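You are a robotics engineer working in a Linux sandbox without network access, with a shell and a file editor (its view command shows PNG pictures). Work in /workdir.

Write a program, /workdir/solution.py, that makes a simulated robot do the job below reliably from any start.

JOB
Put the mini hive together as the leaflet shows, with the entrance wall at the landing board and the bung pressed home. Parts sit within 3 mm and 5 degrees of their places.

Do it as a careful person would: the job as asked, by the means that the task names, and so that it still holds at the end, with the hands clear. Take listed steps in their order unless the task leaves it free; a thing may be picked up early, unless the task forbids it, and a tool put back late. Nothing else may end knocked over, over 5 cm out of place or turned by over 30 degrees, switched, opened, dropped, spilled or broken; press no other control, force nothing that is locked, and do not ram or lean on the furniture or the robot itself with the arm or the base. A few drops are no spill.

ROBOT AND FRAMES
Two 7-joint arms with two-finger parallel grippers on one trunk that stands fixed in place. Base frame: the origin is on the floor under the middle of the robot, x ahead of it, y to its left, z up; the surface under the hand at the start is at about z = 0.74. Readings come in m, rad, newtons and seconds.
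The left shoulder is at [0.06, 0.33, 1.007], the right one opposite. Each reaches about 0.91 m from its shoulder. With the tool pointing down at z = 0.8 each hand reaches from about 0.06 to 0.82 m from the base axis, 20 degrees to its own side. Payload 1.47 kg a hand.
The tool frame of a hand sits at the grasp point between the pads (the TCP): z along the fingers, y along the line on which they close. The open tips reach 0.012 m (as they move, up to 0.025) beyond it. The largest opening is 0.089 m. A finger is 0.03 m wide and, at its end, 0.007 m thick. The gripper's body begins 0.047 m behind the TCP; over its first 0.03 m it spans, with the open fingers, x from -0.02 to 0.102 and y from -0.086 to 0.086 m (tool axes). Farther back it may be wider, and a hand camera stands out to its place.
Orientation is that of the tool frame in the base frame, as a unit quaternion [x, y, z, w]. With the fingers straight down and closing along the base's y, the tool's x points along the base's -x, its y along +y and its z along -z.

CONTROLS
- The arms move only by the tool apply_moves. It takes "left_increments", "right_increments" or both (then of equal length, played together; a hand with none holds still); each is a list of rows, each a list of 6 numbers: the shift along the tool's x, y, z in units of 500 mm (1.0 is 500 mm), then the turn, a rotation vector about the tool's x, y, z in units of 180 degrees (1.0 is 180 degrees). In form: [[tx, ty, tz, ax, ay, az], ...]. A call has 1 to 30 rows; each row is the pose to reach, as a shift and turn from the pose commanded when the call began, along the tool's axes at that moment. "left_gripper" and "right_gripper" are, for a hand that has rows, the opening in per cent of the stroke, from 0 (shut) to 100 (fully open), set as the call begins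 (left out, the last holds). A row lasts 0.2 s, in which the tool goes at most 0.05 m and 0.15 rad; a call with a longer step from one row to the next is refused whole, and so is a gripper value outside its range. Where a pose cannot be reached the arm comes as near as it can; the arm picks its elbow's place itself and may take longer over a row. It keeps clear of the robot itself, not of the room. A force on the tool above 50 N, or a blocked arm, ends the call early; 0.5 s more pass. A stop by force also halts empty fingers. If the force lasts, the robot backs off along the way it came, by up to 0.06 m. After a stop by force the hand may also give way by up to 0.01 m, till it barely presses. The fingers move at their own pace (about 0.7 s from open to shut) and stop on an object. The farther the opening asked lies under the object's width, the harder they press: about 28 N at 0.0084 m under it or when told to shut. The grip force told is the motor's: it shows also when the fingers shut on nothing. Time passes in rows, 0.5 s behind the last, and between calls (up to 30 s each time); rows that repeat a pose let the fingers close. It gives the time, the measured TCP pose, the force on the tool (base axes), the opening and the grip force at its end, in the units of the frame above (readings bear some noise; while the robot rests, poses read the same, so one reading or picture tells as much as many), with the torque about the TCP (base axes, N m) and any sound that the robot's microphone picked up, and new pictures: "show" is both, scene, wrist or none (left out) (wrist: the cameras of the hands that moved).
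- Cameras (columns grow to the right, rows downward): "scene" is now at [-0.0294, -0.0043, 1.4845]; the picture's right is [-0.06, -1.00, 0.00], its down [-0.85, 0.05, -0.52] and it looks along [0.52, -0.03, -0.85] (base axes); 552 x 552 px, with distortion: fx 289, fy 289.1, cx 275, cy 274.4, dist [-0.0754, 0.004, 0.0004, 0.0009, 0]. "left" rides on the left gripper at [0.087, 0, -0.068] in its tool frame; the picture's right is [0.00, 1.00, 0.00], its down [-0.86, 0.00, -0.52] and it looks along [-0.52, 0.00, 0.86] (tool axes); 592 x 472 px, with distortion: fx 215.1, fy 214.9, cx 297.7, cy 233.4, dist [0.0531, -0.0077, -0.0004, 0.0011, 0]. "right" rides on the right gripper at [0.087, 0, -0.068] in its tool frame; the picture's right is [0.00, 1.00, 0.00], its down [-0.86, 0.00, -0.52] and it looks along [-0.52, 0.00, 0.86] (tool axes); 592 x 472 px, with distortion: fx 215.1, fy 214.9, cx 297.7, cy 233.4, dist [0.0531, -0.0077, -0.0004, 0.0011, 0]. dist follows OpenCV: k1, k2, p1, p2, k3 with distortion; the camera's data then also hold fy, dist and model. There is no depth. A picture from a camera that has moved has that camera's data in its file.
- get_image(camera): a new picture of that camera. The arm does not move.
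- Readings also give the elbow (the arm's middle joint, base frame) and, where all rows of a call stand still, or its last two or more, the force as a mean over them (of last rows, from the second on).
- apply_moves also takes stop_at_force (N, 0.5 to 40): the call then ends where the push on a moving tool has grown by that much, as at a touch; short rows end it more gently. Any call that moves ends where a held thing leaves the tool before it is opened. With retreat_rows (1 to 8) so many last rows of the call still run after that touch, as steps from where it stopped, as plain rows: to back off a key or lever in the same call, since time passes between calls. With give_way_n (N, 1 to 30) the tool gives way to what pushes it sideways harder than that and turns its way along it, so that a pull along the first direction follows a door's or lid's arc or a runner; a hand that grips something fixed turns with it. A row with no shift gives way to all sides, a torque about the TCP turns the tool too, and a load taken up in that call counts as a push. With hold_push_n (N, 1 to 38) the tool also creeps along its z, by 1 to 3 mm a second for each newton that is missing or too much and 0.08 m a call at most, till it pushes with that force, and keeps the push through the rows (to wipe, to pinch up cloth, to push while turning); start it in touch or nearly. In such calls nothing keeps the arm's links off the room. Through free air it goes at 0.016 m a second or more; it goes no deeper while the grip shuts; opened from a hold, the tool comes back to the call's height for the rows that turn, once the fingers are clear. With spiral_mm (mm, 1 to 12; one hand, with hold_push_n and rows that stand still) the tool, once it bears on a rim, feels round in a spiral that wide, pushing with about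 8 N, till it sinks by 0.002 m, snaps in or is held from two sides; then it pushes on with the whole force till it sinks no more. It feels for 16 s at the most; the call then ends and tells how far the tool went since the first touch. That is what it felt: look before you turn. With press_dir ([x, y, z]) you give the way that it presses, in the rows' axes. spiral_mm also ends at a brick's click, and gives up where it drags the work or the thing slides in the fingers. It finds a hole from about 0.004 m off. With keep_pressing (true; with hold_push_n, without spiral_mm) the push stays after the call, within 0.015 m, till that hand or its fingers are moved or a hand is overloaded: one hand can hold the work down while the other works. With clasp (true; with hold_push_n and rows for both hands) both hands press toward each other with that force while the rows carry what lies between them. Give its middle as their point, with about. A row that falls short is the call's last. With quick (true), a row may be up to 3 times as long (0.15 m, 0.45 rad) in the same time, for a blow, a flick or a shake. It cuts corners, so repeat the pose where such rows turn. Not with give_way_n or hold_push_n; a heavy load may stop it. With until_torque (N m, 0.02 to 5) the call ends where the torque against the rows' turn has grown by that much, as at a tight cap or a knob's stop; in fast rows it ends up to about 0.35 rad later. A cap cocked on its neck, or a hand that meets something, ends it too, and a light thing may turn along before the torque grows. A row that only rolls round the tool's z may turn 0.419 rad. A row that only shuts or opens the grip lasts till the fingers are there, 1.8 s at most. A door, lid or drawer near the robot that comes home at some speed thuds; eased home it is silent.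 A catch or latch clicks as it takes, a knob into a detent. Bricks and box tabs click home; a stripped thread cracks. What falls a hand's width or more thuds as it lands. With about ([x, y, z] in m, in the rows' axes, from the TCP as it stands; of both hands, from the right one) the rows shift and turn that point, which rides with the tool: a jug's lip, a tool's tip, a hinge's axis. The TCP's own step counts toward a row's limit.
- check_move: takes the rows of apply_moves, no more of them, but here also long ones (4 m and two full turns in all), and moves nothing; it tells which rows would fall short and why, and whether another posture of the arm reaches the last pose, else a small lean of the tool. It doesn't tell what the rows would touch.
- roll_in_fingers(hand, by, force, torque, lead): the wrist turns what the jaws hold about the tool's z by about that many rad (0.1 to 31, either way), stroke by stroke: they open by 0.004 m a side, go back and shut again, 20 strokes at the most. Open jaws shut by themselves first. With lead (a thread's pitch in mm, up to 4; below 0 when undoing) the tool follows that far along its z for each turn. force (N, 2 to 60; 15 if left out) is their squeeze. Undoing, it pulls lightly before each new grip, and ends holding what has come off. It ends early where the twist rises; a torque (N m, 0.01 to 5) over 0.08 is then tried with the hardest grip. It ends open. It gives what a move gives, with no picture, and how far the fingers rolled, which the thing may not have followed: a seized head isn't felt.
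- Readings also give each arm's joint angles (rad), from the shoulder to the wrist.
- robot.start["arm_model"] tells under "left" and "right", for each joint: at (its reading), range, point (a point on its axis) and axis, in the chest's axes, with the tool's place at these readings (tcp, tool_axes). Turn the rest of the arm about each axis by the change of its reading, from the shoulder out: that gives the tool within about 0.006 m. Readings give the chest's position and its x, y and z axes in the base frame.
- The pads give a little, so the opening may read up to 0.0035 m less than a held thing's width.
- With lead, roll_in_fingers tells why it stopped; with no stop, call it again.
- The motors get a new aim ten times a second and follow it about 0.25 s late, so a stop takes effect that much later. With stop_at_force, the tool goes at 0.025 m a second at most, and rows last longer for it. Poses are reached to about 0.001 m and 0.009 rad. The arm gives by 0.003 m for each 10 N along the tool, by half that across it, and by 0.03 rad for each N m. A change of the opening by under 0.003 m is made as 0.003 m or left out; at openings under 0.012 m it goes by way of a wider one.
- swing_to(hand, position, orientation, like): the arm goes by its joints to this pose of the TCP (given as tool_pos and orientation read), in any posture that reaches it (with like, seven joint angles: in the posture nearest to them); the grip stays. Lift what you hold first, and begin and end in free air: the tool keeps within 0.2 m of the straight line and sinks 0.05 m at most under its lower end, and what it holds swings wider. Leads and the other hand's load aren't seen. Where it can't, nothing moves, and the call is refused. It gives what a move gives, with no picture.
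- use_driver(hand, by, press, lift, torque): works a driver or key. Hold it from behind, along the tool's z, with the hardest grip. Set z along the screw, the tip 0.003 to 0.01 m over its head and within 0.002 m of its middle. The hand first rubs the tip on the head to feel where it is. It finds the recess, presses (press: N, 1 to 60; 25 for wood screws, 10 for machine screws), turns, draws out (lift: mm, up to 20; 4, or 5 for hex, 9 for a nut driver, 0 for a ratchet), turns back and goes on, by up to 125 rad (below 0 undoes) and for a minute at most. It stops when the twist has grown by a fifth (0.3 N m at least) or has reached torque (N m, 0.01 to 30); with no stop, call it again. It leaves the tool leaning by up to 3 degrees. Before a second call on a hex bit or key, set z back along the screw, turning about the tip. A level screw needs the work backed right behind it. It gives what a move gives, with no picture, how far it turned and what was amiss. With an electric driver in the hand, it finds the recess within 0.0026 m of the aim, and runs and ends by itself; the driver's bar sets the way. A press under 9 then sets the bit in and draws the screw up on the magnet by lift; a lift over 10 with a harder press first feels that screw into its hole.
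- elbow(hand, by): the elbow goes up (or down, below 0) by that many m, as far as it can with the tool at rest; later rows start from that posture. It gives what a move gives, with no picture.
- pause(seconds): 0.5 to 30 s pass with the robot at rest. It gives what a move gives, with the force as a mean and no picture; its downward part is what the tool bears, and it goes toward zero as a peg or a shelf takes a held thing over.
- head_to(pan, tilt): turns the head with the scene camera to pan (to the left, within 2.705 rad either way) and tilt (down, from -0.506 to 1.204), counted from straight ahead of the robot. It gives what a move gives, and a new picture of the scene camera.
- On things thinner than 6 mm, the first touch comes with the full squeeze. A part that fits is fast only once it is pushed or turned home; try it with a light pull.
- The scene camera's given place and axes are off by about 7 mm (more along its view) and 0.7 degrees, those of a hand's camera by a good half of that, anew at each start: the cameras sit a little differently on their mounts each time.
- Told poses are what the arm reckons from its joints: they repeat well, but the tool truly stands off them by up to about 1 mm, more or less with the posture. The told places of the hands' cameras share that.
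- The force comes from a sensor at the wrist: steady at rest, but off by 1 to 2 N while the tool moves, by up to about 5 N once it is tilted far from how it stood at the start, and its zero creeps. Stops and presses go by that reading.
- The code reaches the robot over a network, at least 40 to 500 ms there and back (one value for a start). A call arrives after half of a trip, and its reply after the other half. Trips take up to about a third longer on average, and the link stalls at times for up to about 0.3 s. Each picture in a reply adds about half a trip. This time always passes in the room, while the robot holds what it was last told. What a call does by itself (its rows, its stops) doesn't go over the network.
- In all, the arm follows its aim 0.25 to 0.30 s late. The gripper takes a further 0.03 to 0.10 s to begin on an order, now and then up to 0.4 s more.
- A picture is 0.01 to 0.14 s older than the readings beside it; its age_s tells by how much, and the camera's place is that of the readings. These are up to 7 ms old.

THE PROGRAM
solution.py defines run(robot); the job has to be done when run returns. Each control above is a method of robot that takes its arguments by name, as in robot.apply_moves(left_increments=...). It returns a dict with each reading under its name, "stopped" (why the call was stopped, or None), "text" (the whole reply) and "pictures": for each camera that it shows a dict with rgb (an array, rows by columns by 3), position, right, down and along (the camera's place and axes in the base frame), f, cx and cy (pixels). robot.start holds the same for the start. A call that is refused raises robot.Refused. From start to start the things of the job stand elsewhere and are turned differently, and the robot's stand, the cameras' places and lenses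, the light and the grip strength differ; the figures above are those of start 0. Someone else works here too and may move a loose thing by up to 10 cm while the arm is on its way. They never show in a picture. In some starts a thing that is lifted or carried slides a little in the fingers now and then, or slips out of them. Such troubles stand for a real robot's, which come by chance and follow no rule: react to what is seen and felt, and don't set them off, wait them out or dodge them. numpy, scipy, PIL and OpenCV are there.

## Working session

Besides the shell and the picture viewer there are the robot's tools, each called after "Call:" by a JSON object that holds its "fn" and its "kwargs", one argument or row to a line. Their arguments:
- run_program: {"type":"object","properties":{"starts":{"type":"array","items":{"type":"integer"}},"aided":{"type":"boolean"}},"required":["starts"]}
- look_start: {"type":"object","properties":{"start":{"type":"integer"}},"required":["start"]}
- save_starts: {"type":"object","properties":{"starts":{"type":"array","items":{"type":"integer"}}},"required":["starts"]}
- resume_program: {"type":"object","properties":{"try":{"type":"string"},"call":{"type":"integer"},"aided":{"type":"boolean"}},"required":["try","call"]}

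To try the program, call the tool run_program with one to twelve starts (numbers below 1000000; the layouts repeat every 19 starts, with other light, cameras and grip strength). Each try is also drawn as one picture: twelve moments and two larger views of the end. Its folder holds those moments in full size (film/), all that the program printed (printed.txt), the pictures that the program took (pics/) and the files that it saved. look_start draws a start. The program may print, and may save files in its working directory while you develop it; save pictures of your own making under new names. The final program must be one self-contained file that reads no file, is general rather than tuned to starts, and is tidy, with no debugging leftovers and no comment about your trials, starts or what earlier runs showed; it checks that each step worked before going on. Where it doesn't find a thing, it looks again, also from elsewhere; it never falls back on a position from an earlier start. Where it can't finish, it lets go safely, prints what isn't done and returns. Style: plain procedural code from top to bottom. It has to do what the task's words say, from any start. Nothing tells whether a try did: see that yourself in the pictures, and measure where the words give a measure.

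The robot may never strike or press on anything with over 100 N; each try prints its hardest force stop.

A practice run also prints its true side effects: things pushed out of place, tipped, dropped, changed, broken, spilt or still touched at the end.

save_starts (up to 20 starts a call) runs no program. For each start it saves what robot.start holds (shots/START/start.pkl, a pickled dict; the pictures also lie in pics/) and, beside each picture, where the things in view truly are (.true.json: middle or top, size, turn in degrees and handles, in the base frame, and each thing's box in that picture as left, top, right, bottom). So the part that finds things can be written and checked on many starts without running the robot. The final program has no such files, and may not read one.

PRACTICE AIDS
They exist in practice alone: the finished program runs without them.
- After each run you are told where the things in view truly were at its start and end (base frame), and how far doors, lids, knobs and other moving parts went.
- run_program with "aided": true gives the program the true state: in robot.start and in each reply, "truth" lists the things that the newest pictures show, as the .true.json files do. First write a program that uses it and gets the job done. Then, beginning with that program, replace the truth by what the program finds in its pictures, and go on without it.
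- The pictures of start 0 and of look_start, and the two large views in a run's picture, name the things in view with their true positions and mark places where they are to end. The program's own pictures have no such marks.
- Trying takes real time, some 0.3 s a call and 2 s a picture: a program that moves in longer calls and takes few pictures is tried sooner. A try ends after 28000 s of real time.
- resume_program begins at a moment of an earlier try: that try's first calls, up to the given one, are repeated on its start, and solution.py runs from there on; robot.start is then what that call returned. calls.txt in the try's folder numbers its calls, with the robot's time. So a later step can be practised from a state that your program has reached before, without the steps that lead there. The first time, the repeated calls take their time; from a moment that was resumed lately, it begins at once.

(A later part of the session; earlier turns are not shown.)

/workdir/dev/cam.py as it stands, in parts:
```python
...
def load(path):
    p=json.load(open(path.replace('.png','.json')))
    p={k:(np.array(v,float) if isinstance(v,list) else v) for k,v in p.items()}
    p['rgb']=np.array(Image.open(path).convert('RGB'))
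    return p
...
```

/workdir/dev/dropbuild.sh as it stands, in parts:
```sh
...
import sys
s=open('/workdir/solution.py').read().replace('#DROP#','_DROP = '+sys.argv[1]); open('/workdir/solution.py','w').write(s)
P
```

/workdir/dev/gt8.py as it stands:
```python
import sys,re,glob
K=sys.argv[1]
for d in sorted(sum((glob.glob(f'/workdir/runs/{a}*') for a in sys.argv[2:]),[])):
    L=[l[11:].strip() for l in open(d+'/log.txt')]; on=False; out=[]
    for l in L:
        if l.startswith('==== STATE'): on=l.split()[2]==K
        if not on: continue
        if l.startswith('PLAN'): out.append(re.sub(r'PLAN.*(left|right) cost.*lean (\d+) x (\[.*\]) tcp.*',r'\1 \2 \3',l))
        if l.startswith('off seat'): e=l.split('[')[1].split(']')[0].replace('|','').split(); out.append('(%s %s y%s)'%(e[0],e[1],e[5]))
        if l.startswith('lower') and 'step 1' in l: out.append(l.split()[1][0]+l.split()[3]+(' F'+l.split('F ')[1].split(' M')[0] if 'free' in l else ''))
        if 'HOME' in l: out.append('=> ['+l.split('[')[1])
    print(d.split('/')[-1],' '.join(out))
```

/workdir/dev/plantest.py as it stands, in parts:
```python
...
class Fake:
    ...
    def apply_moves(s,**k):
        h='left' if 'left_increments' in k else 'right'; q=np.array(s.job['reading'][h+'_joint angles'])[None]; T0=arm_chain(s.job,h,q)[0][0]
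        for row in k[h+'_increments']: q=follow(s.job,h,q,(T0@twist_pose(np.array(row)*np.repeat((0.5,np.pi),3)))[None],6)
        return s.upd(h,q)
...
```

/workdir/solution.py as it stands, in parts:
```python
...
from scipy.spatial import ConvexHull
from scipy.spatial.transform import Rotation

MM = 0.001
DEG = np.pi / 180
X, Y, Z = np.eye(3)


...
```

```bash
cd /workdir/dev; python3 gt8.py 10 014 015 018 | cut -c1-230; python3 - <<'E'
import pickle,glob,numpy as np
for run in ('018_start23','014_start5','015_start19','018_start27'):
    R=pickle.load(open(f'/workdir/runs/{run}/rec.pkl','rb')); prev=None; print(run)
    for i,r in enumerate(R):
        T={t['name']:t for t in r['truth'] or []}
        if 'crown board' in T and T['crown board']['centre'][2]>0.85:
            cur=(T['crown board']['centre'],T.get('hive floor',{}).get('centre'))
            if cur!=prev: print('  ',i,r['names'],cur,'est crown',(r['poses']['crown board'][:3,3]*1e3).round(1),'est hive',(r['poses']['hive floor'][:3,3]*1e3).round(1))
            prev=cur
E
```

```text
014_start0 right 12 [ 1.   0.1 -0.2] (-1.2 -1.6 y-0.07) (-0.3 -0.2 y-0.10) T5.4 => [0.1 0.5 0.5 | -0.00 0.08 -0.05]
014_start10 right 0 [ 1.  0. -0.] (-0.3 1.1 y-0.01) (-0.4 0.4 y0.13) T5.2 => [0.6 0.2 0.1 | -0.19 -0.18 -179.97]
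014_start14 right 0 [ 1. -0. -0.] right 1 [1. 0. 0.] (-0.3 1.5 y0.79) (-0.3 0.5 y-0.30) T5.4 => [-0.2 -0.5 -0.1 | 0.04 -0.20 179.40]
014_start2 right 0 [ 1. -0. -0.] (0.0 -2.4 y0.10) (0.1 -0.6 y0.10) T6.1 => [0.4 -0.8 -0.2 | 0.13 0.08 0.12]
014_start5 right 0 [ 1. -0. -0.] (-1.0 -1.5 y-0.32) (1.3 -0.7 y0.11) T6.5 => [1.1 0.4 0.2 | 0.18 0.22 0.62]
014_start8 right 0 [ 1. -0. -0.] (1.2 -1.5 y-0.28) (-0.6 -0.0 y-0.31) T6.5 => [0.2 0.0 0.2 | 0.32 0.11 0.31]
015_start1 
015_start11 right 0 [ 1.  0. -0.] (-0.2 1.2 y-0.27) (-0.1 0.6 y0.19) T6.0 => [0.4 0.1 -0.6 | 0.04 0.35 -0.30]
015_start12 right 0 [1.  0.1 0. ] (1.4 0.4 y-0.29) (-0.3 0.9 y-0.33) T5.9 => [0.2 0.0 -0.8 | -0.12 0.08 -0.27]
015_start13 right 0 [1. 0. 0.] (1.2 -0.9 y0.02) (-0.2 0.0 y-0.05) T5.4 => [-0.7 0.5 -1.2 | -0.14 0.05 0.11]
015_start16 right 0 [ 1. -0. -0.] (0.9 -0.7 y-0.42) (0.1 -0.8 y-0.54) T4.8 => [0.4 1.0 -0.9 | 0.17 0.11 0.04]
015_start18 right 0 [ 1. -0. -0.] (1.4 0.3 y-0.18) (0.2 0.8 y-0.14) T4.9 => [-0.2 0.3 -0.7 | -0.29 -0.02 0.13]
015_start19 right 12 [ 1.   0.1 -0.2] (0.1 0.1 y0.33) (-0.3 0.0 y-0.15) T5.1 => [0.7 -0.3 -0.7 | -0.12 0.49 -0.15]
015_start3 
015_start4 right 0 [ 1. -0. -0.] (0.5 -1.1 y-0.26) (0.9 0.9 y-0.18) T5.4 => [-0.3 -0.2 -0.6 | 0.15 0.10 -0.29]
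015_start6 right 0 [ 1. -0. -0.] (-0.2 -1.3 y0.04) (-0.3 0.6 y0.08) T6.2 => [0.1 -0.9 0.4 | -0.07 0.19 0.03]
015_start7 
015_start9 right 0 [ 1. -0. -0.] (-0.6 -0.5 y-0.58) (-0.1 0.2 y-0.07) T5.4 => [0.3 -0.1 -0.7 | 0.13 0.12 -0.20]
018_start1 right 0 [-1. -0.  0.] (-0.1 0.7 y0.09) (0.2 -0.5 y0.09) T6.5 => [0.7 0.2 -0.4 | 0.15 0.04 0.17]
018_start20 right 0 [ 1. -0. -0.] (-0.5 1.8 y0.03) (0.1 0.2 y0.01) T5.3 => [-0.6 0.9 -0.5 | 0.11 0.21 0.04]
018_start23 right 0 [1. 0. 0.] (0.1 0.2 y-0.03) (0.8 0.3 y0.02) T5.2 => [0.9 0.3 -0.6 | 0.24 0.06 -0.06]
018_start24 right 0 [ 1.  0. -0.] right 0 [1. 0. 0.] (2.1 0.3 y0.10) (0.3 0.7 y0.12) T5.9 => [-0.3 -0.5 -0.3 | -0.21 -0.23 0.07]
018_start27 right 0 [-1. -0.  0.] (-1.1 -0.1 y0.03) (0.3 0.2 y-0.00) T5.7 => [-0.8 0.0 -0.4 | -0.07 -0.24 0.06]
018_start29 right 0 [ 1. -0. -0.] (0.8 -0.7 y0.23) (-0.3 0.2 y0.22) T5.4 => [-0.1 0.5 -0.3 | -0.19 -0.17 0.31]
018_start3 right 0 [ 1. -0. -0.] (-0.4 -0.1 y0.36) (-0.4 -0.5 y-0.20) T5.4 => [0.5 0.8 0.1 | 0.12 0.26 -0.12]
018_start31 right 12 [-1.  -0.1  0.2] (0.2 1.0 y-0.10) (0.1 0.9 y0.05) T5.0 => [-0.5 -0.5 -0.8 | -0.13 0.33 0.42]
018_start33 right 0 [ 1. -0. -0.] (-1.6 0.1 y-0.03) (0.3 0.8 y0.03) T5.4 => [-0.4 -0.6 -0.5 | 0.26 0.40 0.07]
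018_start35 right 0 [ 1.  0. -0.] (0.2 0.6 y0.06) (0.2 -0.4 y0.09) T4.3 => [0.5 0.0 -0.4 | -0.04 0.45 0.23]
018_start37 right 0 [ 1.  0. -0.] (0.8 0.2 y0.15) (0.0 0.4 y0.13) T5.6 => [0.2 -0.7 -0.5 | -0.22 -0.20 0.20]
018_start7 right 0 [ 1. -0. -0.] (-0.7 0.3 y0.12) (-0.3 0.4 y0.10) T5.8 => [-0.4 -0.1 -0.1 | -0.22 -0.27 0.12]
018_start23
   150 ['hive floor'] ([0.641, -0.149, 0.909], [0.622, -0.15, 0.813]) est crown [ 640.9 -148.6  897.7] est hive [ 640.6 -149.   750.4]
   154 ['hive floor'] ([0.642, -0.149, 0.894], [0.622, -0.15, 0.813]) est crown [ 641.7 -148.7  882.8] est hive [ 640.8 -149.   750.3]
   158 ['hive floor'] ([0.642, -0.149, 0.888], [0.622, -0.15, 0.813]) est crown [ 640.6 -149.   877.3] est hive [ 640.7 -148.7  750.3]
   171 ['crown board'] ([0.644, -0.147, 0.888], [0.622, -0.149, 0.813]) est crown [ 643.  -146.6  876. ] est hive [ 641.1 -148.4  750. ]
014_start5
   146 ['hive floor'] ([0.641, -0.1, 0.908], [0.622, -0.099, 0.813]) est crown [ 641.2 -101.4  897.7] est hive [639.9 -99.1 750.2]
   150 ['hive floor'] ([0.643, -0.099, 0.895], [0.622, -0.099, 0.813]) est crown [640.1 -99.3 882.9] est hive [639.8 -99.1 750.4]
   154 ['hive floor'] ([0.642, -0.098, 0.888], [0.622, -0.099, 0.813]) est crown [639.5 -98.9 877.4] est hive [639.6 -98.6 749.8]
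   167 ['crown board'] ([0.644, -0.097, 0.888], [0.622, -0.099, 0.813]) est crown [642.2 -97.  877. ] est hive [639.8 -98.3 750.2]
015_start19
   190 ['hive floor'] ([0.491, -0.049, 0.901], [0.472, -0.049, 0.813]) est crown [491.1 -48.  896.4] est hive [491.2 -50.7 749.4]
   194 ['hive floor'] ([0.491, -0.049, 0.895], [0.472, -0.049, 0.813]) est crown [490.2 -50.7 882.8] est hive [491.  -50.7 750.1]
   198 ['hive floor'] ([0.492, -0.049, 0.888], [0.472, -0.049, 0.813]) est crown [490.5 -50.8 877.1] est hive [491.6 -50.4 749.9]
   253 ['crown board'] ([0.494, -0.05, 0.888], [0.472, -0.05, 0.813]) est crown [494.8 -48.8 875.5] est hive [493.4 -47.6 749.1]
018_start27
   157 ['hive floor'] ([0.54, -0.15, 0.908], [0.521, -0.15, 0.813]) est crown [ 540.3 -150.   895.7] est hive [ 539.8 -150.4  749.8]
   161 ['hive floor'] ([0.539, -0.15, 0.894], [0.521, -0.15, 0.813]) est crown [ 539.2 -150.3  881.1] est hive [ 540.  -150.3  749.6]
   165 ['hive floor'] ([0.54, -0.15, 0.888], [0.521, -0.15, 0.813]) est crown [ 540.  -149.8  876.6] est hive [ 539.6 -150.8  750. ]
   178 ['crown board'] ([0.543, -0.151, 0.888], [0.521, -0.15, 0.813]) est crown [ 541.  -151.4  876.3] est hive [ 540.5 -151.1  750. ]
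   183 ['hive roof'] ([0.543, -0.15, 0.888], [0.522, -0.15, 0.813]) est crown [ 541.  -151.4  876.3] est hive [ 540.6 -151.7  749.7]
```

```bash
cd /workdir/runs; for s in 23 27; do awk '/STATE 11/,/STATE 12/' 018_start$s/log.txt | grep -v "own\|search" | cut -c1-170 | head -40; done; tail -62 018_start23/calls.txt | head -32 | cut -c1-260
```

```text
 370   563 ==== STATE 11 cork bung
 371   564 PLAN cork bung right cost 2.8 lean 0 x [ 0.7 -0.7 -0. ] tcp [ 0.  0. 32.]
 373   571    fit#161 cork bung q0.71 n43 [-0.5 0.3 0.6 | 0.30 -0.02 0.00]
 374   573    fingers 50.0 -> 50.0 F [-0.8, -0.3, 0.3]
 376   574    fit#162 cork bung q0.86 n74 [0.0 -0.7 -0.0 | -0.28 0.90 -0.01]
 378   578    lower free left -0.0 step 5 F [-1.2, 0.1, 0.2] M [-0.02, -0.2, 0.02]
 379   579    fingers 0.0 -> 35.7 F [-1.0, 0.0, 0.2]
 384   584    fit#164 hive floor q0.88 n195 [0.0 -0.0 -0.0 | 0.00 0.00 0.00]
 384   584    fit#166 cork bung q0.77 n113 [0.3 0.2 0.1 | -0.14 -0.35 -0.03]
 384   584    off seat [-0.1 -0.6 40.4 | -0.40 -0.08 -0.13] 
 386   588    lower free left 0.3 step 5 F [-0.8, 0.2, 0.2] M [-0.04, -0.14, 0.03]
 388   588    fit#168 hive floor q0.87 n197 [0.0 -0.0 -0.0 | 0.00 0.00 0.00]
 388   588    fit#170 cork bung q0.74 n112 [0.0 0.4 -0.0 | 0.17 -0.13 -0.07]
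 388   588    off seat [-0.7 0.6 11.8 | 0.48 0.59 -0.19] 
 397   600    lower TOUCH left 1.9 step 1 F [-0.9, 0.0, 0.4] M [0.0, -0.16, 0.02]
 398   601    lower TOUCH left 6.0 step 1 F [-1.0, -0.2, 0.9] M [0.01, -0.16, 0.03]
 399   603    lower TOUCH left 5.9 step 1 F [-1.3, 0.2, 0.9] M [-0.05, -0.14, 0.02]
 400   605    lower TOUCH left 5.9 step 1 F [-1.2, 0.2, 1.0] M [-0.04, -0.17, 0.02]
 401   606    fingers 40.5 -> 40.5 F [-1.0, 0.3, 0.3]
 405   612    lower free left -0.0 step 5 F [-0.8, 0.1, 0.3] M [-0.01, -0.13, 0.02]
 406   615    lower TOUCH left 4.8 step 2 F [-0.8, 0.1, 1.0] M [-0.05, -0.13, 0.03]
 407   619    TEXT heard: snap
 412   624    fit#172 hive floor q0.88 n195 [-0.0 -0.0 -0.0 | 0.00 0.00 0.00]
 412   624    fit#173 cork bung q0.72 n102 [0.7 -0.0 0.7 | 0.15 0.31 0.00]
 412   624 HOME cork bung [0.7 -0.0 0.7 | 0.15 0.31 0.00]
 412   624 ==== STATE 12 hive roof
 413   659 ==== STATE 11 cork bung
 414   661 PLAN cork bung right cost 4.5 lean 0 x [-0.7  0.7 -0. ] tcp [ 0.  0. 32.]
 415   667    swing right
 416   667    fit#168 cork bung q0.69 n44 [-0.1 -0.1 0.2 | -0.23 -1.17 0.01]
 417   669    fingers 50.0 -> 49.9 F [-0.1, 0.0, 0.4]
 419   670    fit#169 cork bung q0.83 n75 [0.5 0.3 0.9 | -0.71 0.82 -0.04]
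 421   674    lower free left 0.7 step 5 F [-0.4, 0.2, 0.7] M [-0.03, -0.07, -0.02]
 422   675    fingers 0.0 -> 36.0 F [-0.4, 0.1, 0.8]
 427   681    fit#171 hive floor q0.86 n200 [-0.0 -0.0 -0.0 | -0.00 0.00 0.00]
 427   681    fit#173 cork bung q0.80 n115 [-0.1 0.7 -0.2 | 1.19 0.44 0.21]
 427   681    off seat [-0.4 1.7 41.7 | 1.04 0.15 0.63] 
 429   685    lower free left -0.0 step 5 F [-0.3, -0.2, 0.6] M [0.04, -0.05, -0.01]
 431   685    fit#175 hive floor q0.85 n201 [-0.0 0.0 -0.0 | -0.00 0.00 0.00]
 431   685    fit#177 cork bung q0.84 n114 [-0.1 0.8 -0.1 | 1.26 0.21 -0.06]
 431   685    off seat [0.0 -0.1 11.6 | -0.04 -0.29 -0.18] 
 433   690    lower TOUCH left 1.8 step 1 F [-0.2, 0.0, 0.9] M [0.01, -0.06, -0.02]
 434   692    lower TOUCH left 5.8 step 1 F [-0.2, -0.1, 1.1] M [0.0, -0.05, -0.01]
 435   694    lower TOUCH left 5.8 step 1 F [-0.3, 0.0, 1.1] M [-0.02, -0.05, -0.01]
 436   696    lower TOUCH left 5.8 step 1 F [-0.5, 0.1, 1.0] M [-0.01, -0.06, -0.01]
 437   697    fingers 40.5 -> 40.3 F [-0.3, 0.1, 0.5]
 441   704    lower free left 0.0 step 5 F [-0.1, -0.2, 0.6] M [0.03, -0.03, -0.02]
 442   706    lower TOUCH left 4.1 step 2 F [-0.3, 0.0, 1.5] M [0.0, -0.06, -0.02]
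 443   711    TEXT heard: snap
 448   716    fit#179 hive floor q0.86 n199 [0.0 0.0 -0.0 | -0.00 0.00 0.00]
 448   716    fit#180 cork bung q0.70 n104 [2.6 0.2 0.6 | -0.13 0.33 0.01]
 448   716 NOT HOME cork bung [2.6 0.2 0.6 | -0.13 0.33 0.01]
 448   716 ==== STATE 12 hive roof
381 581.7 s apply_moves
382 583.9 s apply_moves
383 584.0 s get_image
384 584.2 s get_image
385 585.9 s apply_moves
386 587.8 s apply_moves
387 587.9 s get_image
388 588.0 s get_image
389 589.5 s apply_moves
390 590.6 s apply_moves
391 591.6 s apply_moves
392 592.6 s apply_moves
393 593.7 s apply_moves
394 594.7 s apply_moves
395 595.8 s apply_moves
396 596.8 s apply_moves
397 599.7 s apply_moves
398 601.4 s apply_moves
399 603.1 s apply_moves
400 605.0 s apply_moves
401 606.0 s apply_moves
402 607.7 s apply_moves
403 608.5 s apply_moves
404 609.9 s apply_moves
405 612.2 s apply_moves
406 614.6 s apply_moves
407 619.2 s apply_moves
408 620.9 s apply_moves
409 622.1 s apply_moves
410 623.7 s apply_moves
411 623.8 s get_image
412 624.0 s get_image
```

```bash
cd /workdir; cat > /tmp/exp.py <<'E'
import numpy as np
def run(robot):
    def show(tag, r):
        t = robot.get_image(camera="left").get("truth") or []
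        print(tag, "t %.1f" % r["t"], np.round(np.array(r["right_tool_pos"]) * 1e3, 1), np.round(r["right_orientation"], 4), "F", r["right_wrist_force"], "M", r["right_moment"], [(x["name"][:5], x["centre"]) for x in t if x["name"] in ("crown board", "cork bung", "hive floor")], [l for l in r["text"].split("\n") if "heard" in l or "went" in l or "stopped" in l])
    show("start", robot.start)
    show("push", robot.apply_moves(right_increments=[[0] * 6] * 20, hold_push_n=38))
    show("wait", robot.apply_moves(right_increments=[[0] * 6] * 2))
    show("up", robot.apply_moves(right_increments=[[0, 0, -0.02 * k, 0, 0, 0] for k in range(1, 4)]))
E
cp /tmp/exp.py solution.py
```

```text
(no output)
```

Call:
{"fn": "resume_program", "kwargs": {
  "try": "018_start23",
  "call": 406,
  "aided": true
}}

```text
start 23: the program ran to its end; ended at 622 s after 7 calls; force stops 0; side effects: none; picture: runs/019_start23/film.png
truly, at the start (base frame, m): entrance wall middle [0.624, 0.085, 0.802], turned -90.0 degrees; short wall middle [0.66, 0.263, 0.802], turned -90.0 degrees; plain long wall middle [0.696, 0.085, 0.802], turned 90.0 degrees; short wall middle [0.66, 0.211, 0.802], turned -90.0 degrees; wax frame middle [0.475, 0.255, 0.797], turned -90.0 degrees; wax frame middle [0.475, 0.199, 0.797], turned -90.0 degrees; wax frame middle [0.475, 0.143, 0.797], turned -90.0 degrees; wax frame middle [0.475, 0.087, 0.797], turned -90.0 degrees; frame feeder middle [0.475, 0.031, 0.797], turned -90.0 degrees; entrance gate middle [0.445, -0.11, 0.77], turned -90.0 degrees; crown board middle [0.473, -0.44, 0.761], turned -90.0 degrees; hive roof middle [0.66, -0.44, 0.791], turned -90.0 degrees; cork bung middle [0.475, -0.246, 0.759], turned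 -152.0 degrees; mini hive work board middle [0.57, -0.15, 0.753], turned -90.0 degrees; hive floor middle [0.621, -0.15, 0.813], turned -90.0 degrees
truly, at the end (base frame, m): entrance wall middle [0.583, -0.149, 0.824], turned -90.0 degrees; short wall middle [0.64, -0.058, 0.824], turned -90.0 degrees; entrance gate middle [0.562, -0.15, 0.792], turned -90.0 degrees; crown board middle [0.643, -0.148, 0.888], turned -90.0 degrees; hive roof middle [0.66, -0.44, 0.791], turned -90.0 degrees; cork bung middle [0.643, -0.148, 0.888], turned -151.0 degrees; hive floor middle [0.622, -0.149, 0.813], turned -90.0 degrees; mini hive work board middle [0.57, -0.15, 0.753], turned -90.0 degrees; mini hive leaflet middle [0.93, -0.375, 0.873], turned -85.0 degrees
start t 614.6 [ 641.2 -148.   923. ] [ 0.966 -0.258 -0.002  0.   ] F [-0.8, 0.1, 1.0] M [-0.05, -0.13, 0.03] [('crown', [0.642, -0.149, 0.888]), ('cork ', [0.642, -0.148, 0.889]), ('hive ', [0.622, -0.149, 0.813])] ["stopped in row 8 (right hand): the force on the tool changed by as much as was asked; the commanded pose now lies on the row's line, as far along as the tool got"]
push t 619.4 [ 644.  -146.7  921.2] [ 0.966 -0.259  0.007 -0.006] F [-12.6, -4.6, 38.5] M [-0.1, 0.28, 0.01] [('crown', [0.645, -0.147, 0.888]), ('cork ', [0.645, -0.147, 0.888]), ('hive ', [0.622, -0.149, 0.813])] ['heard: snap']
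wait t 620.6 [ 644.1 -146.7  921.2] [ 0.966 -0.259  0.007 -0.006] F [-12.5, -4.5, 38.5] M [-0.09, 0.29, 0.0] [('crown', [0.645, -0.147, 0.888]), ('cork ', [0.645, -0.147, 0.888]), ('hive ', [0.622, -0.149, 0.813])] []
up t 621.9 [ 640.6 -148.3  922.4] [ 0.966 -0.258 -0.002  0.   ] F [-0.9, 0.1, 0.1] M [-0.03, -0.15, 0.02] [('crown', [0.643, -0.148, 0.888]), ('cork ', [0.643, -0.148, 0.888]), ('hive ', [0.622, -0.149, 0.813])] []
```

```bash
cd /workdir/runs; for s in 33 23; do awk '/STATE 12/,/real/' 018_start$s/log.txt | cut -c1-170 | head -40; done; cd ../dev;  python3 gt8.py 12 014 015 018 | cut -c1-230
```

```text
 451   730 ==== STATE 12 hive roof
 452   732 PLAN hive roof right cost 3.6 lean 12 x [ 0.  -1.  -0.2] tcp [ 0. -5. 95.]
 454   735    fit#196 hive roof q0.86 n212 [1.5 -0.3 0.2 | -0.00 0.09 -0.04]
 455   737    fingers 30.0 -> 30.4 F [-0.6, -0.7, -0.5]
 457   738    fit#197 hive roof q0.85 n225 [-0.4 -0.9 0.1 | -0.04 0.14 -0.03]
 459   742    lower free left -0.3 step 5 F [-0.4, -0.4, -0.5] M [0.08, -0.05, -0.01]
 460   744    fingers 0.0 -> 16.0 F [-1.2, -0.3, -0.4]
 465   750    fit#198 crown board q0.00 n0 [0.0 0.0 0.0 | 0.00 0.00 0.00]
 465   750    fit#199 hive floor q0.76 n215 [-0.0 -0.0 0.0 | 0.00 -0.00 0.00]
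 465   750    own [0.9 0.6 1.0 | -0.16 -0.01 0.03]
 465   750    search#200 hive roof q0.67 n400 [691.5 -93.2 921.3] yaw -0.5 tilt 0.6 0.8s
 465   750    fit#201 hive roof q0.57 n395 [-0.2 -0.4 -0.2 | -0.28 0.01 -0.25]
 465   750    off seat [-0.1 4.9 54.5 | -0.19 -0.19 0.10] SLID [4.7 -0.3 -1.1 | -0.02 -0.15 -0.16]
 467   754    lower free left -0.3 step 5 F [-0.5, -0.7, -3.6] M [0.08, -0.07, -0.01]
 469   754    fit#202 crown board q0.00 n0 [0.0 0.0 0.0 | 0.00 0.00 0.00]
 469   754    fit#203 hive floor q0.80 n215 [-0.0 -0.0 -0.0 | 0.00 0.00 0.00]
 469   754    own [0.9 0.9 1.0 | -0.19 -0.04 0.10]
 469   754    search#204 hive roof q0.70 n401 [691.9 -99.6 893.2] yaw -0.4 tilt 0.8 0.8s
 469   754    fit#205 hive roof q0.71 n404 [0.2 -0.1 -0.0 | 0.14 -0.13 0.03]
 469   754    off seat [0.2 -0.3 26.6 | -0.05 -0.32 0.13] 
 471   760    lower free left 0.7 step 1 F [-0.8, -0.7, -3.9] M [0.09, -0.11, -0.03]
 472   761    lower free left 0.7 step 4 F [-0.3, 0.1, -4.3] M [0.19, -0.07, -0.08]
 473   764    lower TOUCH left 5.1 step 1 F [-0.3, -0.7, -2.0] M [0.18, 0.01, -0.02]
 474   765    fingers 20.5 -> 20.8 F [-0.4, -0.4, -0.2]
 478   768    fit#206 crown board q0.00 n0 [0.0 0.0 0.0 | 0.00 0.00 0.00]
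 478   768    fit#207 hive floor q0.79 n179 [-0.0 -0.0 -0.0 | 0.00 -0.00 0.00]
 478   768    own [0.8 1.0 1.0 | -0.17 0.00 0.08]
 478   768    fit#208 hive roof q0.76 n445 [-0.2 -1.7 0.5 | -0.18 0.31 0.26]
 478   768 HOME hive roof [-0.2 -1.7 0.5 | -0.18 0.31 0.26]
 481   777 real 1087 s, cpu 81 s
 412   624 ==== STATE 12 hive roof
 413   625 PLAN hive roof right cost 0.4 lean 1 x [ 0. -1.  0.] tcp [ 0.  0. 92.]
 415   629    fit#174 hive roof q0.93 n226 [0.3 0.5 0.7 | -0.02 0.07 -0.12]
 416   631    fingers 30.0 -> 30.3 F [-1.0, -0.1, 0.3]
 418   632    fit#175 hive roof q0.88 n290 [-0.7 -0.0 0.3 | -0.03 0.24 0.02]
 420   636    lower free left 0.2 step 5 F [-0.9, 0.0, -0.2] M [0.0, -0.16, 0.03]
 421   637    fingers 0.0 -> 16.0 F [-0.5, 0.2, 0.9]
 426   643    fit#176 crown board q0.00 n0 [0.0 0.0 0.0 | 0.00 -0.00 0.00]
 426   643    fit#177 hive floor q0.88 n195 [-0.0 -0.0 -0.0 | 0.00 0.00 -0.00]
 426   643    own [0.9 0.5 -0.1 | -0.09 0.08 -0.06]
 426   643    search#178 hive roof q0.71 n516 [ 641.7 -146.4  918.9] yaw 0.3 tilt 0.5 0.5s
 426   643    fit#179 hive roof q0.71 n516 [-0.0 -0.0 0.1 | -0.07 -0.19 -0.16]
 426   643    off seat [-0.3 0.5 53.9 | -0.23 -0.25 0.06] 
 428   647    lower free left -0.0 step 5 F [-0.7, 0.2, -3.5] M [-0.03, -0.13, 0.03]
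 430   647    fit#180 crown board q0.00 n0 [0.0 0.0 0.0 | 0.00 -0.00 0.00]
 430   647    fit#181 hive floor q0.87 n195 [-0.0 -0.0 -0.0 | 0.00 0.00 0.00]
 430   647    own [0.9 0.5 -0.2 | -0.11 0.08 -0.03]
 430   647    search#182 hive roof q0.72 n541 [ 642.5 -147.2  891.9] yaw 0.3 tilt 0.6 1.0s
 430   647    fit#183 hive roof q0.72 n541 [0.0 -0.2 -0.0 | -0.17 -0.26 -0.08]
 430   647    off seat [0.5 -0.3 26.9 | -0.32 -0.32 0.06] 
 432   652    lower free left -0.3 step 1 F [-0.5, 0.0, -3.1] M [0.0, -0.1, 0.04]
 433   654    lower free left 0.0 step 4 F [-0.7, -0.5, -3.7] M [-0.06, -0.13, -0.01]
 434   656    lower TOUCH left 4.7 step 1 F [-0.3, 0.0, -1.4] M [-0.16, -0.1, 0.03]
 435   657    fingers 20.5 -> 20.7 F [-0.7, 0.2, 0.1]
 439   661    fit#184 crown board q0.00 n0 [0.0 0.0 0.0 | 0.00 -0.00 0.00]
 439   661    fit#185 hive floor q0.87 n159 [-0.0 -0.0 -0.0 | 0.00 -0.00 0.00]
 439   661    own [0.8 0.9 -0.3 | -0.10 0.07 -0.00]
 439   661    fit#186 hive roof q0.77 n553 [0.2 -0.0 0.3 | -0.12 -0.12 -0.05]
 439   661 HOME hive roof [0.2 -0.0 0.3 | -0.12 -0.12 -0.05]
 442   670 real 968 s, cpu 75 s
014_start0 right 0 [-0.  1. -0.] (0.1 0.9 y-0.11) (0.2 0.5 y-0.20) f0.6 F[-0.1, 0.9, -2.6] T6.8 T6.8 => [-0.4 -0.1 2.0 | 0.12 0.23 0.23]
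014_start10 right 1 [ 0. -1.  0.] (0.1 -0.4 y-0.11) (-0.0 0.4 y-0.06) f0.6 F[1.0, 0.3, -2.9] T6.4 T6.4 => [0.2 0.8 2.2 | 0.05 0.10 -0.01]
014_start14 right 12 [ 0.  -1.  -0.2] (0.3 -0.8 y0.15) (0.0 0.7 y-0.36) f0.9 F[-0.1, 0.0, -3.6] T6.7 T6.6 => [0.4 -0.7 2.0 | -0.07 -0.19 0.14]
014_start2 right 1 [ 0. -1. -0.] (-1.4 -0.6 y0.02) (0.1 -0.9 y0.01) f-0.4 F[0.5, -0.5, -3.3] T5.8 T5.8 => [0.2 -0.2 1.8 | -0.04 -0.32 0.04]
014_start5 right 1 [-0. -1.  0.] (0.6 -0.5 y-0.21) (0.4 0.6 y-0.15) f0.7 F[0.1, -0.5, -3.4] T6.2 T6.2 => [-0.2 -1.1 2.3 | 0.26 0.19 179.69]
014_start8 right 1 [-0. -1.  0.] (1.2 0.0 y-0.12) (0.1 0.4 y-0.06) f-0.2 F[-0.6, 0.4, -3.7] T6.5 T6.5 => [-0.0 -0.5 2.4 | -0.15 -0.03 179.99]
015_start1 
015_start11 right 0 [ 0. -1.  0.] (-0.1 -1.1 y-0.08) (0.1 0.0 y-0.06) f-0.5 F[-0.4, 0.0, -4.0] T4.6 => [-0.5 -0.3 0.5 | -0.15 0.33 0.04]
015_start12 right 0 [-0. -1. -0.] => [19.1 -290.0 -113.5 | -0.22 -0.10 0.02] right 1 [-0. -1. -0.] (0.2 -0.3 y0.02) (-0.3 -0.5 y-0.06) f0.2 F[0.0, 0.7, -3.9] T4.8 => [-0.4 -0.4 0.1 | -0.36 -0.03 0.16]
015_start13 right 1 [ 0. -1. -0.] (1.7 0.4 y0.03) (-0.2 0.5 y0.03) f-0.3 F[1.0, 0.1, -3.6] T4.3 => [0.9 0.0 -0.5 | -0.16 -0.15 0.03]
015_start16 right 0 [-0. -1.  0.] (-2.4 0.5 y0.26) (0.8 -0.1 y0.28) f-0.5 F[0.3, -0.5, -3.4] T4.3 => [-0.1 -0.0 -0.0 | -0.11 -0.11 0.31]
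015_start18 right 0 [-0. -1.  0.] (-0.8 -0.3 y0.11) (-0.3 -0.8 y-0.04) f0.7 F[-0.7, -0.7, -3.4] T3.9 => [-0.2 -0.5 -0.4 | 0.16 -0.01 0.02]
015_start19 right 0 [-0.  1. -0.] (1.3 2.0 y0.15) (0.2 -0.0 y0.13) f0.5 F[-0.1, 0.2, -3.7] T3.9 => [-0.9 -1.3 -0.1 | -0.05 0.45 0.21]
015_start3 
015_start4 right 0 [-0. -1.  0.] (-0.8 -0.2 y-0.08) (0.8 0.1 y-0.05) f-0.7 F[0.3, 0.3, -3.4] T4.1 => [-1.1 -0.6 -0.1 | -0.12 0.12 -0.02]
015_start6 right 1 [-0. -1.  0.] (0.0 0.3 y-0.09) (-0.3 -0.8 y-0.13) f-0.5 F[-0.4, -0.2, -4.1] T5.2 => [-0.7 -0.1 0.8 | -0.18 0.11 -0.22]
015_start7 
015_start9 right 1 [-0. -1.  0.] => [16.7 -290.3 -115.8 | -0.07 0.02 -0.46] right 0 [-0. -1.  0.] (-1.2 -1.0 y0.16) (0.3 0.3 y-0.00) f-0.5 F[-0.6, 0.9, -3.5] T4.3 => [-0.1 -0.9 -0.0 | 0.06 0.13 -0.12]
018_start1 right 0 [ 0.  1. -0.] right 0 [-0. -1.  0.] (-0.1 -0.4 y0.04) (0.0 -0.1 y-0.09) f0.4 F[-1.3, -0.5, -3.4] T4.3 => [-0.8 0.2 0.4 | 0.02 0.02 -0.01]
018_start20 right 0 [-0. -1.  0.] (-0.4 -1.3 y0.10) (-0.0 0.2 y0.05) f-0.0 F[0.0, -0.4, -3.5] T4.8 => [-0.2 1.7 0.5 | 0.04 0.05 0.00]
018_start23 right 1 [ 0. -1.  0.] (-0.3 0.5 y0.06) (0.5 -0.3 y0.06) f-0.3 F[-0.5, 0.0, -3.1] T4.7 => [0.2 -0.0 0.3 | -0.12 -0.12 -0.05]
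018_start24 right 1 [ 0.  1. -0.] (-0.0 0.8 y-0.17) (-0.2 -0.1 y-0.19) f-0.1 F[0.0, 0.1, -3.3] T5.0 => [-0.1 -1.2 0.3 | 0.30 0.39 -0.13]
018_start27 right 1 [-0.  1. -0.] right 2 [ 0. -1. -0.] (-0.6 -0.8 y-0.01) (0.6 0.8 y0.04) f-0.2 F[0.0, -0.1, -3.0] T4.8 => [0.2 0.3 0.2 | -0.00 -0.11 0.10]
018_start29 right 1 [-0. -1.  0.] (0.3 0.0 y-0.33) (-0.6 -0.3 y-0.35) f-0.7 F[-0.7, 0.3, -3.8] T4.9 => [-0.3 -0.8 0.4 | -0.02 0.24 0.01]
018_start3 right 0 [ 0. -1. -0.] (0.8 0.3 y0.12) (-1.6 1.2 y0.02) f-0.1 F[0.1, 0.0, -2.9] T5.0 => [0.7 -0.2 0.7 | -0.12 0.07 0.09]
018_start31 right 1 [-0. -1.  0.] (0.2 0.8 y0.07) (0.3 0.1 y0.06) f0.1 F[-0.5, 0.0, -3.5] T4.9 => [-0.7 0.4 0.4 | -0.21 0.21 0.38]
018_start33 right 12 [ 0.  -1.  -0.2] (-0.1 4.9 y0.10) (0.2 -0.3 y0.13) f0.7 F[-0.8, -0.7, -3.9] T5.1 => [-0.2 -1.7 0.5 | -0.18 0.31 0.26]
018_start35 right 0 [ 0. -1.  0.] (0.1 1.5 y-0.02) (0.1 -0.6 y-0.03) f0.0 F[0.3, 0.0, -4.0] T4.7 => [0.2 -0.4 0.3 | -0.38 0.21 -0.01]
018_start37 right 1 [ 0.  1. -0.] right 0 [-0. -1.  0.] (-0.1 -0.3 y0.07) (-0.0 -0.1 y0.06) f-0.5 F[0.1, -0.8, -3.4] T4.8 => [-0.9 -0.2 0.6 | -0.07 -0.07 -0.03]
018_start7 right 1 [ 0. -1.  0.] (1.0 0.8 y0.08) (0.2 0.5 y0.14) f0.1 F[-0.4, 0.4, -3.8] T5.2 => [0.4 -0.3 1.1 | -0.08 0.19 0.15]
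```

```bash
cd /workdir; python3 - <<'E'
s=open('/tmp/exp.py').read()
a=s.index('    show("push"')
s=s[:a]+'''    for f in (10, 20, 30, 38):
        try:
            show("push %d" % f, robot.apply_moves(right_increments=[[0] * 6] * 12, hold_push_n=f, give_way_n=2))
        except robot.Refused as e:
            print("refused", e)
            show("plain %d" % f, robot.apply_moves(right_increments=[[0] * 6] * 12, hold_push_n=f))
    show("up", robot.apply_moves(right_increments=[[0, 0, -0.02 * k, 0, 0, 0] for k in range(1, 5)]))
'''
open('/workdir/solution.py','w').write(s)
E
```

```text
(no output)
```

Call:
{"fn": "resume_program", "kwargs": {
  "try": "018_start23",
  "call": 406,
  "aided": true
}}

```text
start 23: the program ran to its end; ended at 629 s after 11 calls; force stops 0; side effects: none; picture: runs/020_start23/film.png
truly, at the start (base frame, m): entrance wall middle [0.624, 0.085, 0.802], turned -90.0 degrees; short wall middle [0.66, 0.263, 0.802], turned -90.0 degrees; plain long wall middle [0.696, 0.085, 0.802], turned 90.0 degrees; short wall middle [0.66, 0.211, 0.802], turned -90.0 degrees; wax frame middle [0.475, 0.255, 0.797], turned -90.0 degrees; wax frame middle [0.475, 0.199, 0.797], turned -90.0 degrees; wax frame middle [0.475, 0.143, 0.797], turned -90.0 degrees; wax frame middle [0.475, 0.087, 0.797], turned -90.0 degrees; frame feeder middle [0.475, 0.031, 0.797], turned -90.0 degrees; entrance gate middle [0.445, -0.11, 0.77], turned -90.0 degrees; crown board middle [0.473, -0.44, 0.761], turned -90.0 degrees; hive roof middle [0.66, -0.44, 0.791], turned -90.0 degrees; cork bung middle [0.475, -0.246, 0.759], turned -152.0 degrees; mini hive work board middle [0.57, -0.15, 0.753], turned -90.0 degrees; hive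 floor middle [0.621, -0.15, 0.813], turned -90.0 degrees
truly, at the end (base frame, m): entrance wall middle [0.583, -0.149, 0.824], turned -90.0 degrees; short wall middle [0.64, -0.058, 0.824], turned -90.0 degrees; plain long wall middle [0.699, -0.149, 0.824], turned 90.0 degrees; entrance gate middle [0.562, -0.15, 0.792], turned -90.0 degrees; crown board middle [0.635, -0.151, 0.888], turned -90.0 degrees; hive roof middle [0.66, -0.44, 0.791], turned -90.0 degrees; cork bung middle [0.635, -0.151, 0.888], turned -151.0 degrees; hive floor middle [0.622, -0.149, 0.813], turned -90.0 degrees; mini hive work board middle [0.57, -0.15, 0.753], turned -90.0 degrees; mini hive leaflet middle [0.93, -0.375, 0.873], turned -85.0 degrees
start t 614.6 [ 641.2 -148.   923. ] [ 0.966 -0.258 -0.002  0.   ] F [-0.8, 0.1, 1.0] M [-0.05, -0.13, 0.03] [('crown', [0.642, -0.149, 0.888]), ('cork ', [0.642, -0.148, 0.889]), ('hive ', [0.622, -0.149, 0.813])] ["stopped in row 8 (right hand): the force on the tool changed by as much as was asked; the commanded pose now lies on the row's line, as far along as the tool got"]
push 10 t 617.8 [ 641.1 -147.9  922.7] [ 0.966 -0.258  0.002 -0.003] F [-1.0, -0.4, 10.7] M [-0.05, -0.08, 0.03] [('crown', [0.642, -0.149, 0.888]), ('cork ', [0.642, -0.148, 0.889]), ('hive ', [0.622, -0.149, 0.813])] []
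push 20 t 620.9 [ 641.2 -147.9  922.2] [ 0.966 -0.258  0.007 -0.005] F [-3.0, -0.8, 20.4] M [-0.07, -0.09, 0.03] [('crown', [0.642, -0.149, 0.888]), ('cork ', [0.642, -0.148, 0.888]), ('hive ', [0.622, -0.149, 0.813])] []
push 30 t 624.1 [ 640.8 -148.5  921.4] [ 0.966 -0.258  0.008 -0.01 ] F [-1.2, 0.0, 28.9] M [0.02, -0.05, 0.04] [('crown', [0.642, -0.148, 0.888]), ('cork ', [0.642, -0.148, 0.888]), ('hive ', [0.622, -0.149, 0.813])] ['heard: snap']
push 38 t 627.3 [ 640.9 -148.5  921.3] [ 0.966 -0.258  0.005 -0.009] F [-1.9, -0.4, 38.6] M [-0.02, -0.08, 0.03] [('crown', [0.642, -0.148, 0.888]), ('cork ', [0.642, -0.148, 0.888]), ('hive ', [0.622, -0.149, 0.813])] []
up t 628.8 [ 633.3 -151.7  929.5] [ 0.966 -0.258 -0.013 -0.001] F [-1.0, -0.1, 0.2] M [0.0, -0.17, 0.02] [('crown', [0.635, -0.151, 0.888]), ('cork ', [0.635, -0.151, 0.888]), ('hive ', [0.622, -0.149, 0.813])] []
```

```bash
cd /workdir; python3 - <<'E'
s=open('/tmp/exp.py').read()
a=s.index('    show("push"')
s=s[:a]+'''    for f in (12, 25, 38, 25, 12, 2):
        show("push %d" % f, robot.apply_moves(right_increments=[[0] * 6] * 12, hold_push_n=f, give_way_n=1.5))
    show("up", robot.apply_moves(right_increments=[[0, 0, -0.02 * k, 0, 0, 0] for k in range(1, 3)]))
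'''
open('/workdir/solution.py','w').write(s)
E
```

```text
(no output)
```

Call:
{"fn": "resume_program", "kwargs": {
  "try": "018_start23",
  "call": 406,
  "aided": true
}}

```text
start 23: the program ran to its end; ended at 635 s after 15 calls; force stops 0; side effects: none; picture: runs/021_start23/film.png
truly, at the start (base frame, m): entrance wall middle [0.624, 0.085, 0.802], turned -90.0 degrees; short wall middle [0.66, 0.263, 0.802], turned -90.0 degrees; plain long wall middle [0.696, 0.085, 0.802], turned 90.0 degrees; short wall middle [0.66, 0.211, 0.802], turned -90.0 degrees; wax frame middle [0.475, 0.255, 0.797], turned -90.0 degrees; wax frame middle [0.475, 0.199, 0.797], turned -90.0 degrees; wax frame middle [0.475, 0.143, 0.797], turned -90.0 degrees; wax frame middle [0.475, 0.087, 0.797], turned -90.0 degrees; frame feeder middle [0.475, 0.031, 0.797], turned -90.0 degrees; entrance gate middle [0.445, -0.11, 0.77], turned -90.0 degrees; crown board middle [0.473, -0.44, 0.761], turned -90.0 degrees; hive roof middle [0.66, -0.44, 0.791], turned -90.0 degrees; cork bung middle [0.475, -0.246, 0.759], turned -152.0 degrees; mini hive work board middle [0.57, -0.15, 0.753], turned -90.0 degrees; hive floor middle [0.621, -0.15, 0.813], turned -90.0 degrees
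truly, at the end (base frame, m): entrance wall middle [0.583, -0.149, 0.824], turned -90.0 degrees; short wall middle [0.64, -0.058, 0.824], turned -90.0 degrees; plain long wall middle [0.699, -0.149, 0.824], turned 90.0 degrees; entrance gate middle [0.561, -0.15, 0.792], turned -90.0 degrees; crown board middle [0.64, -0.149, 0.888], turned -90.0 degrees; hive roof middle [0.66, -0.44, 0.791], turned -90.0 degrees; cork bung middle [0.64, -0.149, 0.888], turned -151.0 degrees; hive floor middle [0.622, -0.149, 0.813], turned -90.0 degrees; mini hive work board middle [0.57, -0.15, 0.753], turned -90.0 degrees; mini hive leaflet middle [0.93, -0.375, 0.873], turned -85.0 degrees
start t 614.6 [ 641.2 -148.   923. ] [ 0.966 -0.258 -0.002  0.   ] F [-0.8, 0.1, 1.0] M [-0.05, -0.13, 0.03] [('crown', [0.642, -0.149, 0.888]), ('cork ', [0.642, -0.148, 0.889]), ('hive ', [0.622, -0.149, 0.813])] ["stopped in row 8 (right hand): the force on the tool changed by as much as was asked; the commanded pose now lies on the row's line, as far along as the tool got"]
push 12 t 617.8 [ 641.3 -147.8  922.7] [ 0.966 -0.258  0.003 -0.003] F [-1.7, -0.6, 12.0] M [-0.06, -0.05, 0.03] [('crown', [0.642, -0.148, 0.888]), ('cork ', [0.642, -0.148, 0.889]), ('hive ', [0.622, -0.149, 0.813])] []
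push 25 t 620.9 [ 641.1 -148.2  921.4] [ 0.966 -0.258  0.005 -0.007] F [-0.6, -0.5, 24.4] M [0.01, -0.07, 0.04] [('crown', [0.642, -0.148, 0.888]), ('cork ', [0.642, -0.148, 0.888]), ('hive ', [0.622, -0.149, 0.813])] ['heard: snap']
push 38 t 624.1 [ 641.1 -148.2  921.2] [ 0.966 -0.258  0.005 -0.009] F [-0.5, 0.0, 37.3] M [-0.02, -0.06, 0.05] [('crown', [0.642, -0.148, 0.888]), ('cork ', [0.642, -0.148, 0.888]), ('hive ', [0.622, -0.149, 0.813])] []
push 25 t 627.3 [ 641.2 -148.2  921.3] [ 0.966 -0.258  0.001 -0.005] F [1.0, 0.7, 24.8] M [-0.02, -0.2, 0.03] [('crown', [0.642, -0.148, 0.888]), ('cork ', [0.642, -0.148, 0.888]), ('hive ', [0.622, -0.149, 0.813])] []
push 12 t 630.4 [ 641.2 -148.3  921.5] [ 0.966 -0.258  0.    -0.006] F [0.6, 0.9, 12.2] M [-0.1, -0.18, 0.02] [('crown', [0.642, -0.148, 0.888]), ('cork ', [0.642, -0.148, 0.888]), ('hive ', [0.622, -0.149, 0.813])] []
push 2 t 633.6 [ 638.9 -149.4  921.6] [ 0.966 -0.258 -0.006 -0.003] F [-0.6, -0.1, 2.8] M [0.0, -0.17, 0.05] [('crown', [0.64, -0.149, 0.888]), ('cork ', [0.64, -0.149, 0.888]), ('hive ', [0.622, -0.149, 0.813])] []
up t 634.8 [ 638.8 -150.2  941.5] [ 0.967 -0.254 -0.005 -0.003] F [-0.9, 0.4, -0.1] M [-0.07, -0.16, 0.02] [('crown', [0.64, -0.149, 0.888]), ('cork ', [0.64, -0.149, 0.888]), ('hive ', [0.622, -0.149, 0.813])] []
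```

```bash
cd /workdir; python3 - <<'E'
s=open('/tmp/exp.py').read()
a=s.index('    show("push"')
s=s[:a]+'''    from scipy.spatial.transform import Rotation
    R = Rotation.from_quat(robot.start["right_orientation"]); p = np.array(robot.start["right_tool_pos"])
    v = (np.array([0.06, -0.33, 0]) - p) * (1, 1, 0); v = 0.27 * v / np.linalg.norm(v) - (0, 0, 1); d = R.inv().apply(v / np.linalg.norm(v))
    show("push", robot.apply_moves(right_increments=[[0] * 6] * 20, hold_push_n=38, press_dir=d.tolist()))
    show("up", robot.apply_moves(right_increments=[[*(-d * 0.02 * k), 0, 0, 0] for k in range(1, 6)]))
'''
open('/workdir/solution.py','w').write(s)
E
grep -n "step 2" runs/018_start{1,20,33,29}/log.txt
```

```text
runs/018_start1/log.txt:393: 425   664    lower free left 3.1 step 2 F [-2.5, -1.4, 4.1] M [0.03, -0.19, -0.01]
runs/018_start20/log.txt:372: 398   699    lower TOUCH left 4.4 step 2 F [-0.2, -0.3, 0.8] M [0.05, -0.04, 0.03]
runs/018_start33/log.txt:408: 445   721    lower free left 2.6 step 2 F [-1.3, -1.2, 4.1] M [0.12, -0.06, 0.0]
runs/018_start29/log.txt:376: 421   782    lower TOUCH left 4.2 step 2 F [-1.0, 0.3, 0.4] M [-0.08, -0.13, -0.01]
```

Call:
{"fn": "resume_program", "kwargs": {
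  "try": "018_start23",
  "call": 406,
  "aided": true
}}

```text
start 23: the program ran to its end; ended at 622 s after 5 calls; force stops 0; side effects: none; picture: runs/022_start23/film.png
truly, at the start (base frame, m): entrance wall middle [0.624, 0.085, 0.802], turned -90.0 degrees; short wall middle [0.66, 0.263, 0.802], turned -90.0 degrees; plain long wall middle [0.696, 0.085, 0.802], turned 90.0 degrees; short wall middle [0.66, 0.211, 0.802], turned -90.0 degrees; wax frame middle [0.475, 0.255, 0.797], turned -90.0 degrees; wax frame middle [0.475, 0.199, 0.797], turned -90.0 degrees; wax frame middle [0.475, 0.143, 0.797], turned -90.0 degrees; wax frame middle [0.475, 0.087, 0.797], turned -90.0 degrees; frame feeder middle [0.475, 0.031, 0.797], turned -90.0 degrees; entrance gate middle [0.445, -0.11, 0.77], turned -90.0 degrees; crown board middle [0.473, -0.44, 0.761], turned -90.0 degrees; hive roof middle [0.66, -0.44, 0.791], turned -90.0 degrees; cork bung middle [0.475, -0.246, 0.759], turned -152.0 degrees; mini hive work board middle [0.57, -0.15, 0.753], turned -90.0 degrees; hive floor middle [0.621, -0.15, 0.813], turned -90.0 degrees
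truly, at the end (base frame, m): entrance wall middle [0.583, -0.149, 0.824], turned -90.0 degrees; short wall middle [0.64, -0.058, 0.824], turned -90.0 degrees; plain long wall middle [0.699, -0.149, 0.824], turned 90.0 degrees; entrance gate middle [0.562, -0.15, 0.792], turned -90.0 degrees; crown board middle [0.642, -0.149, 0.888], turned -90.0 degrees; hive roof middle [0.66, -0.44, 0.791], turned -90.0 degrees; cork bung middle [0.642, -0.149, 0.888], turned -151.0 degrees; hive floor middle [0.622, -0.149, 0.813], turned -90.0 degrees; mini hive work board middle [0.57, -0.15, 0.753], turned -90.0 degrees; mini hive leaflet middle [0.93, -0.375, 0.873], turned -85.0 degrees
start t 614.6 [ 641.2 -148.   923. ] [ 0.966 -0.258 -0.002  0.   ] F [-0.8, 0.1, 1.0] M [-0.05, -0.13, 0.03] [('crown', [0.642, -0.149, 0.888]), ('cork ', [0.642, -0.148, 0.889]), ('hive ', [0.622, -0.149, 0.813])] ["stopped in row 8 (right hand): the force on the tool changed by as much as was asked; the commanded pose now lies on the row's line, as far along as the tool got"]
push t 619.6 [ 640.2 -148.7  921.1] [ 0.966 -0.259  0.013 -0.012] F [-1.5, -1.5, 39.2] M [0.09, 0.16, 0.04] [('crown', [0.642, -0.149, 0.888]), ('cork ', [0.642, -0.149, 0.888]), ('hive ', [0.622, -0.149, 0.813])] ['heard: snap']
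up t 621.4 [ 645.  -146.8  937. ] [ 0.966 -0.258 -0.002 -0.001] F [-0.9, -0.1, 0.1] M [-0.01, -0.16, 0.02] [('crown', [0.642, -0.149, 0.888]), ('cork ', [0.642, -0.149, 0.888]), ('hive ', [0.622, -0.149, 0.813])] []
```

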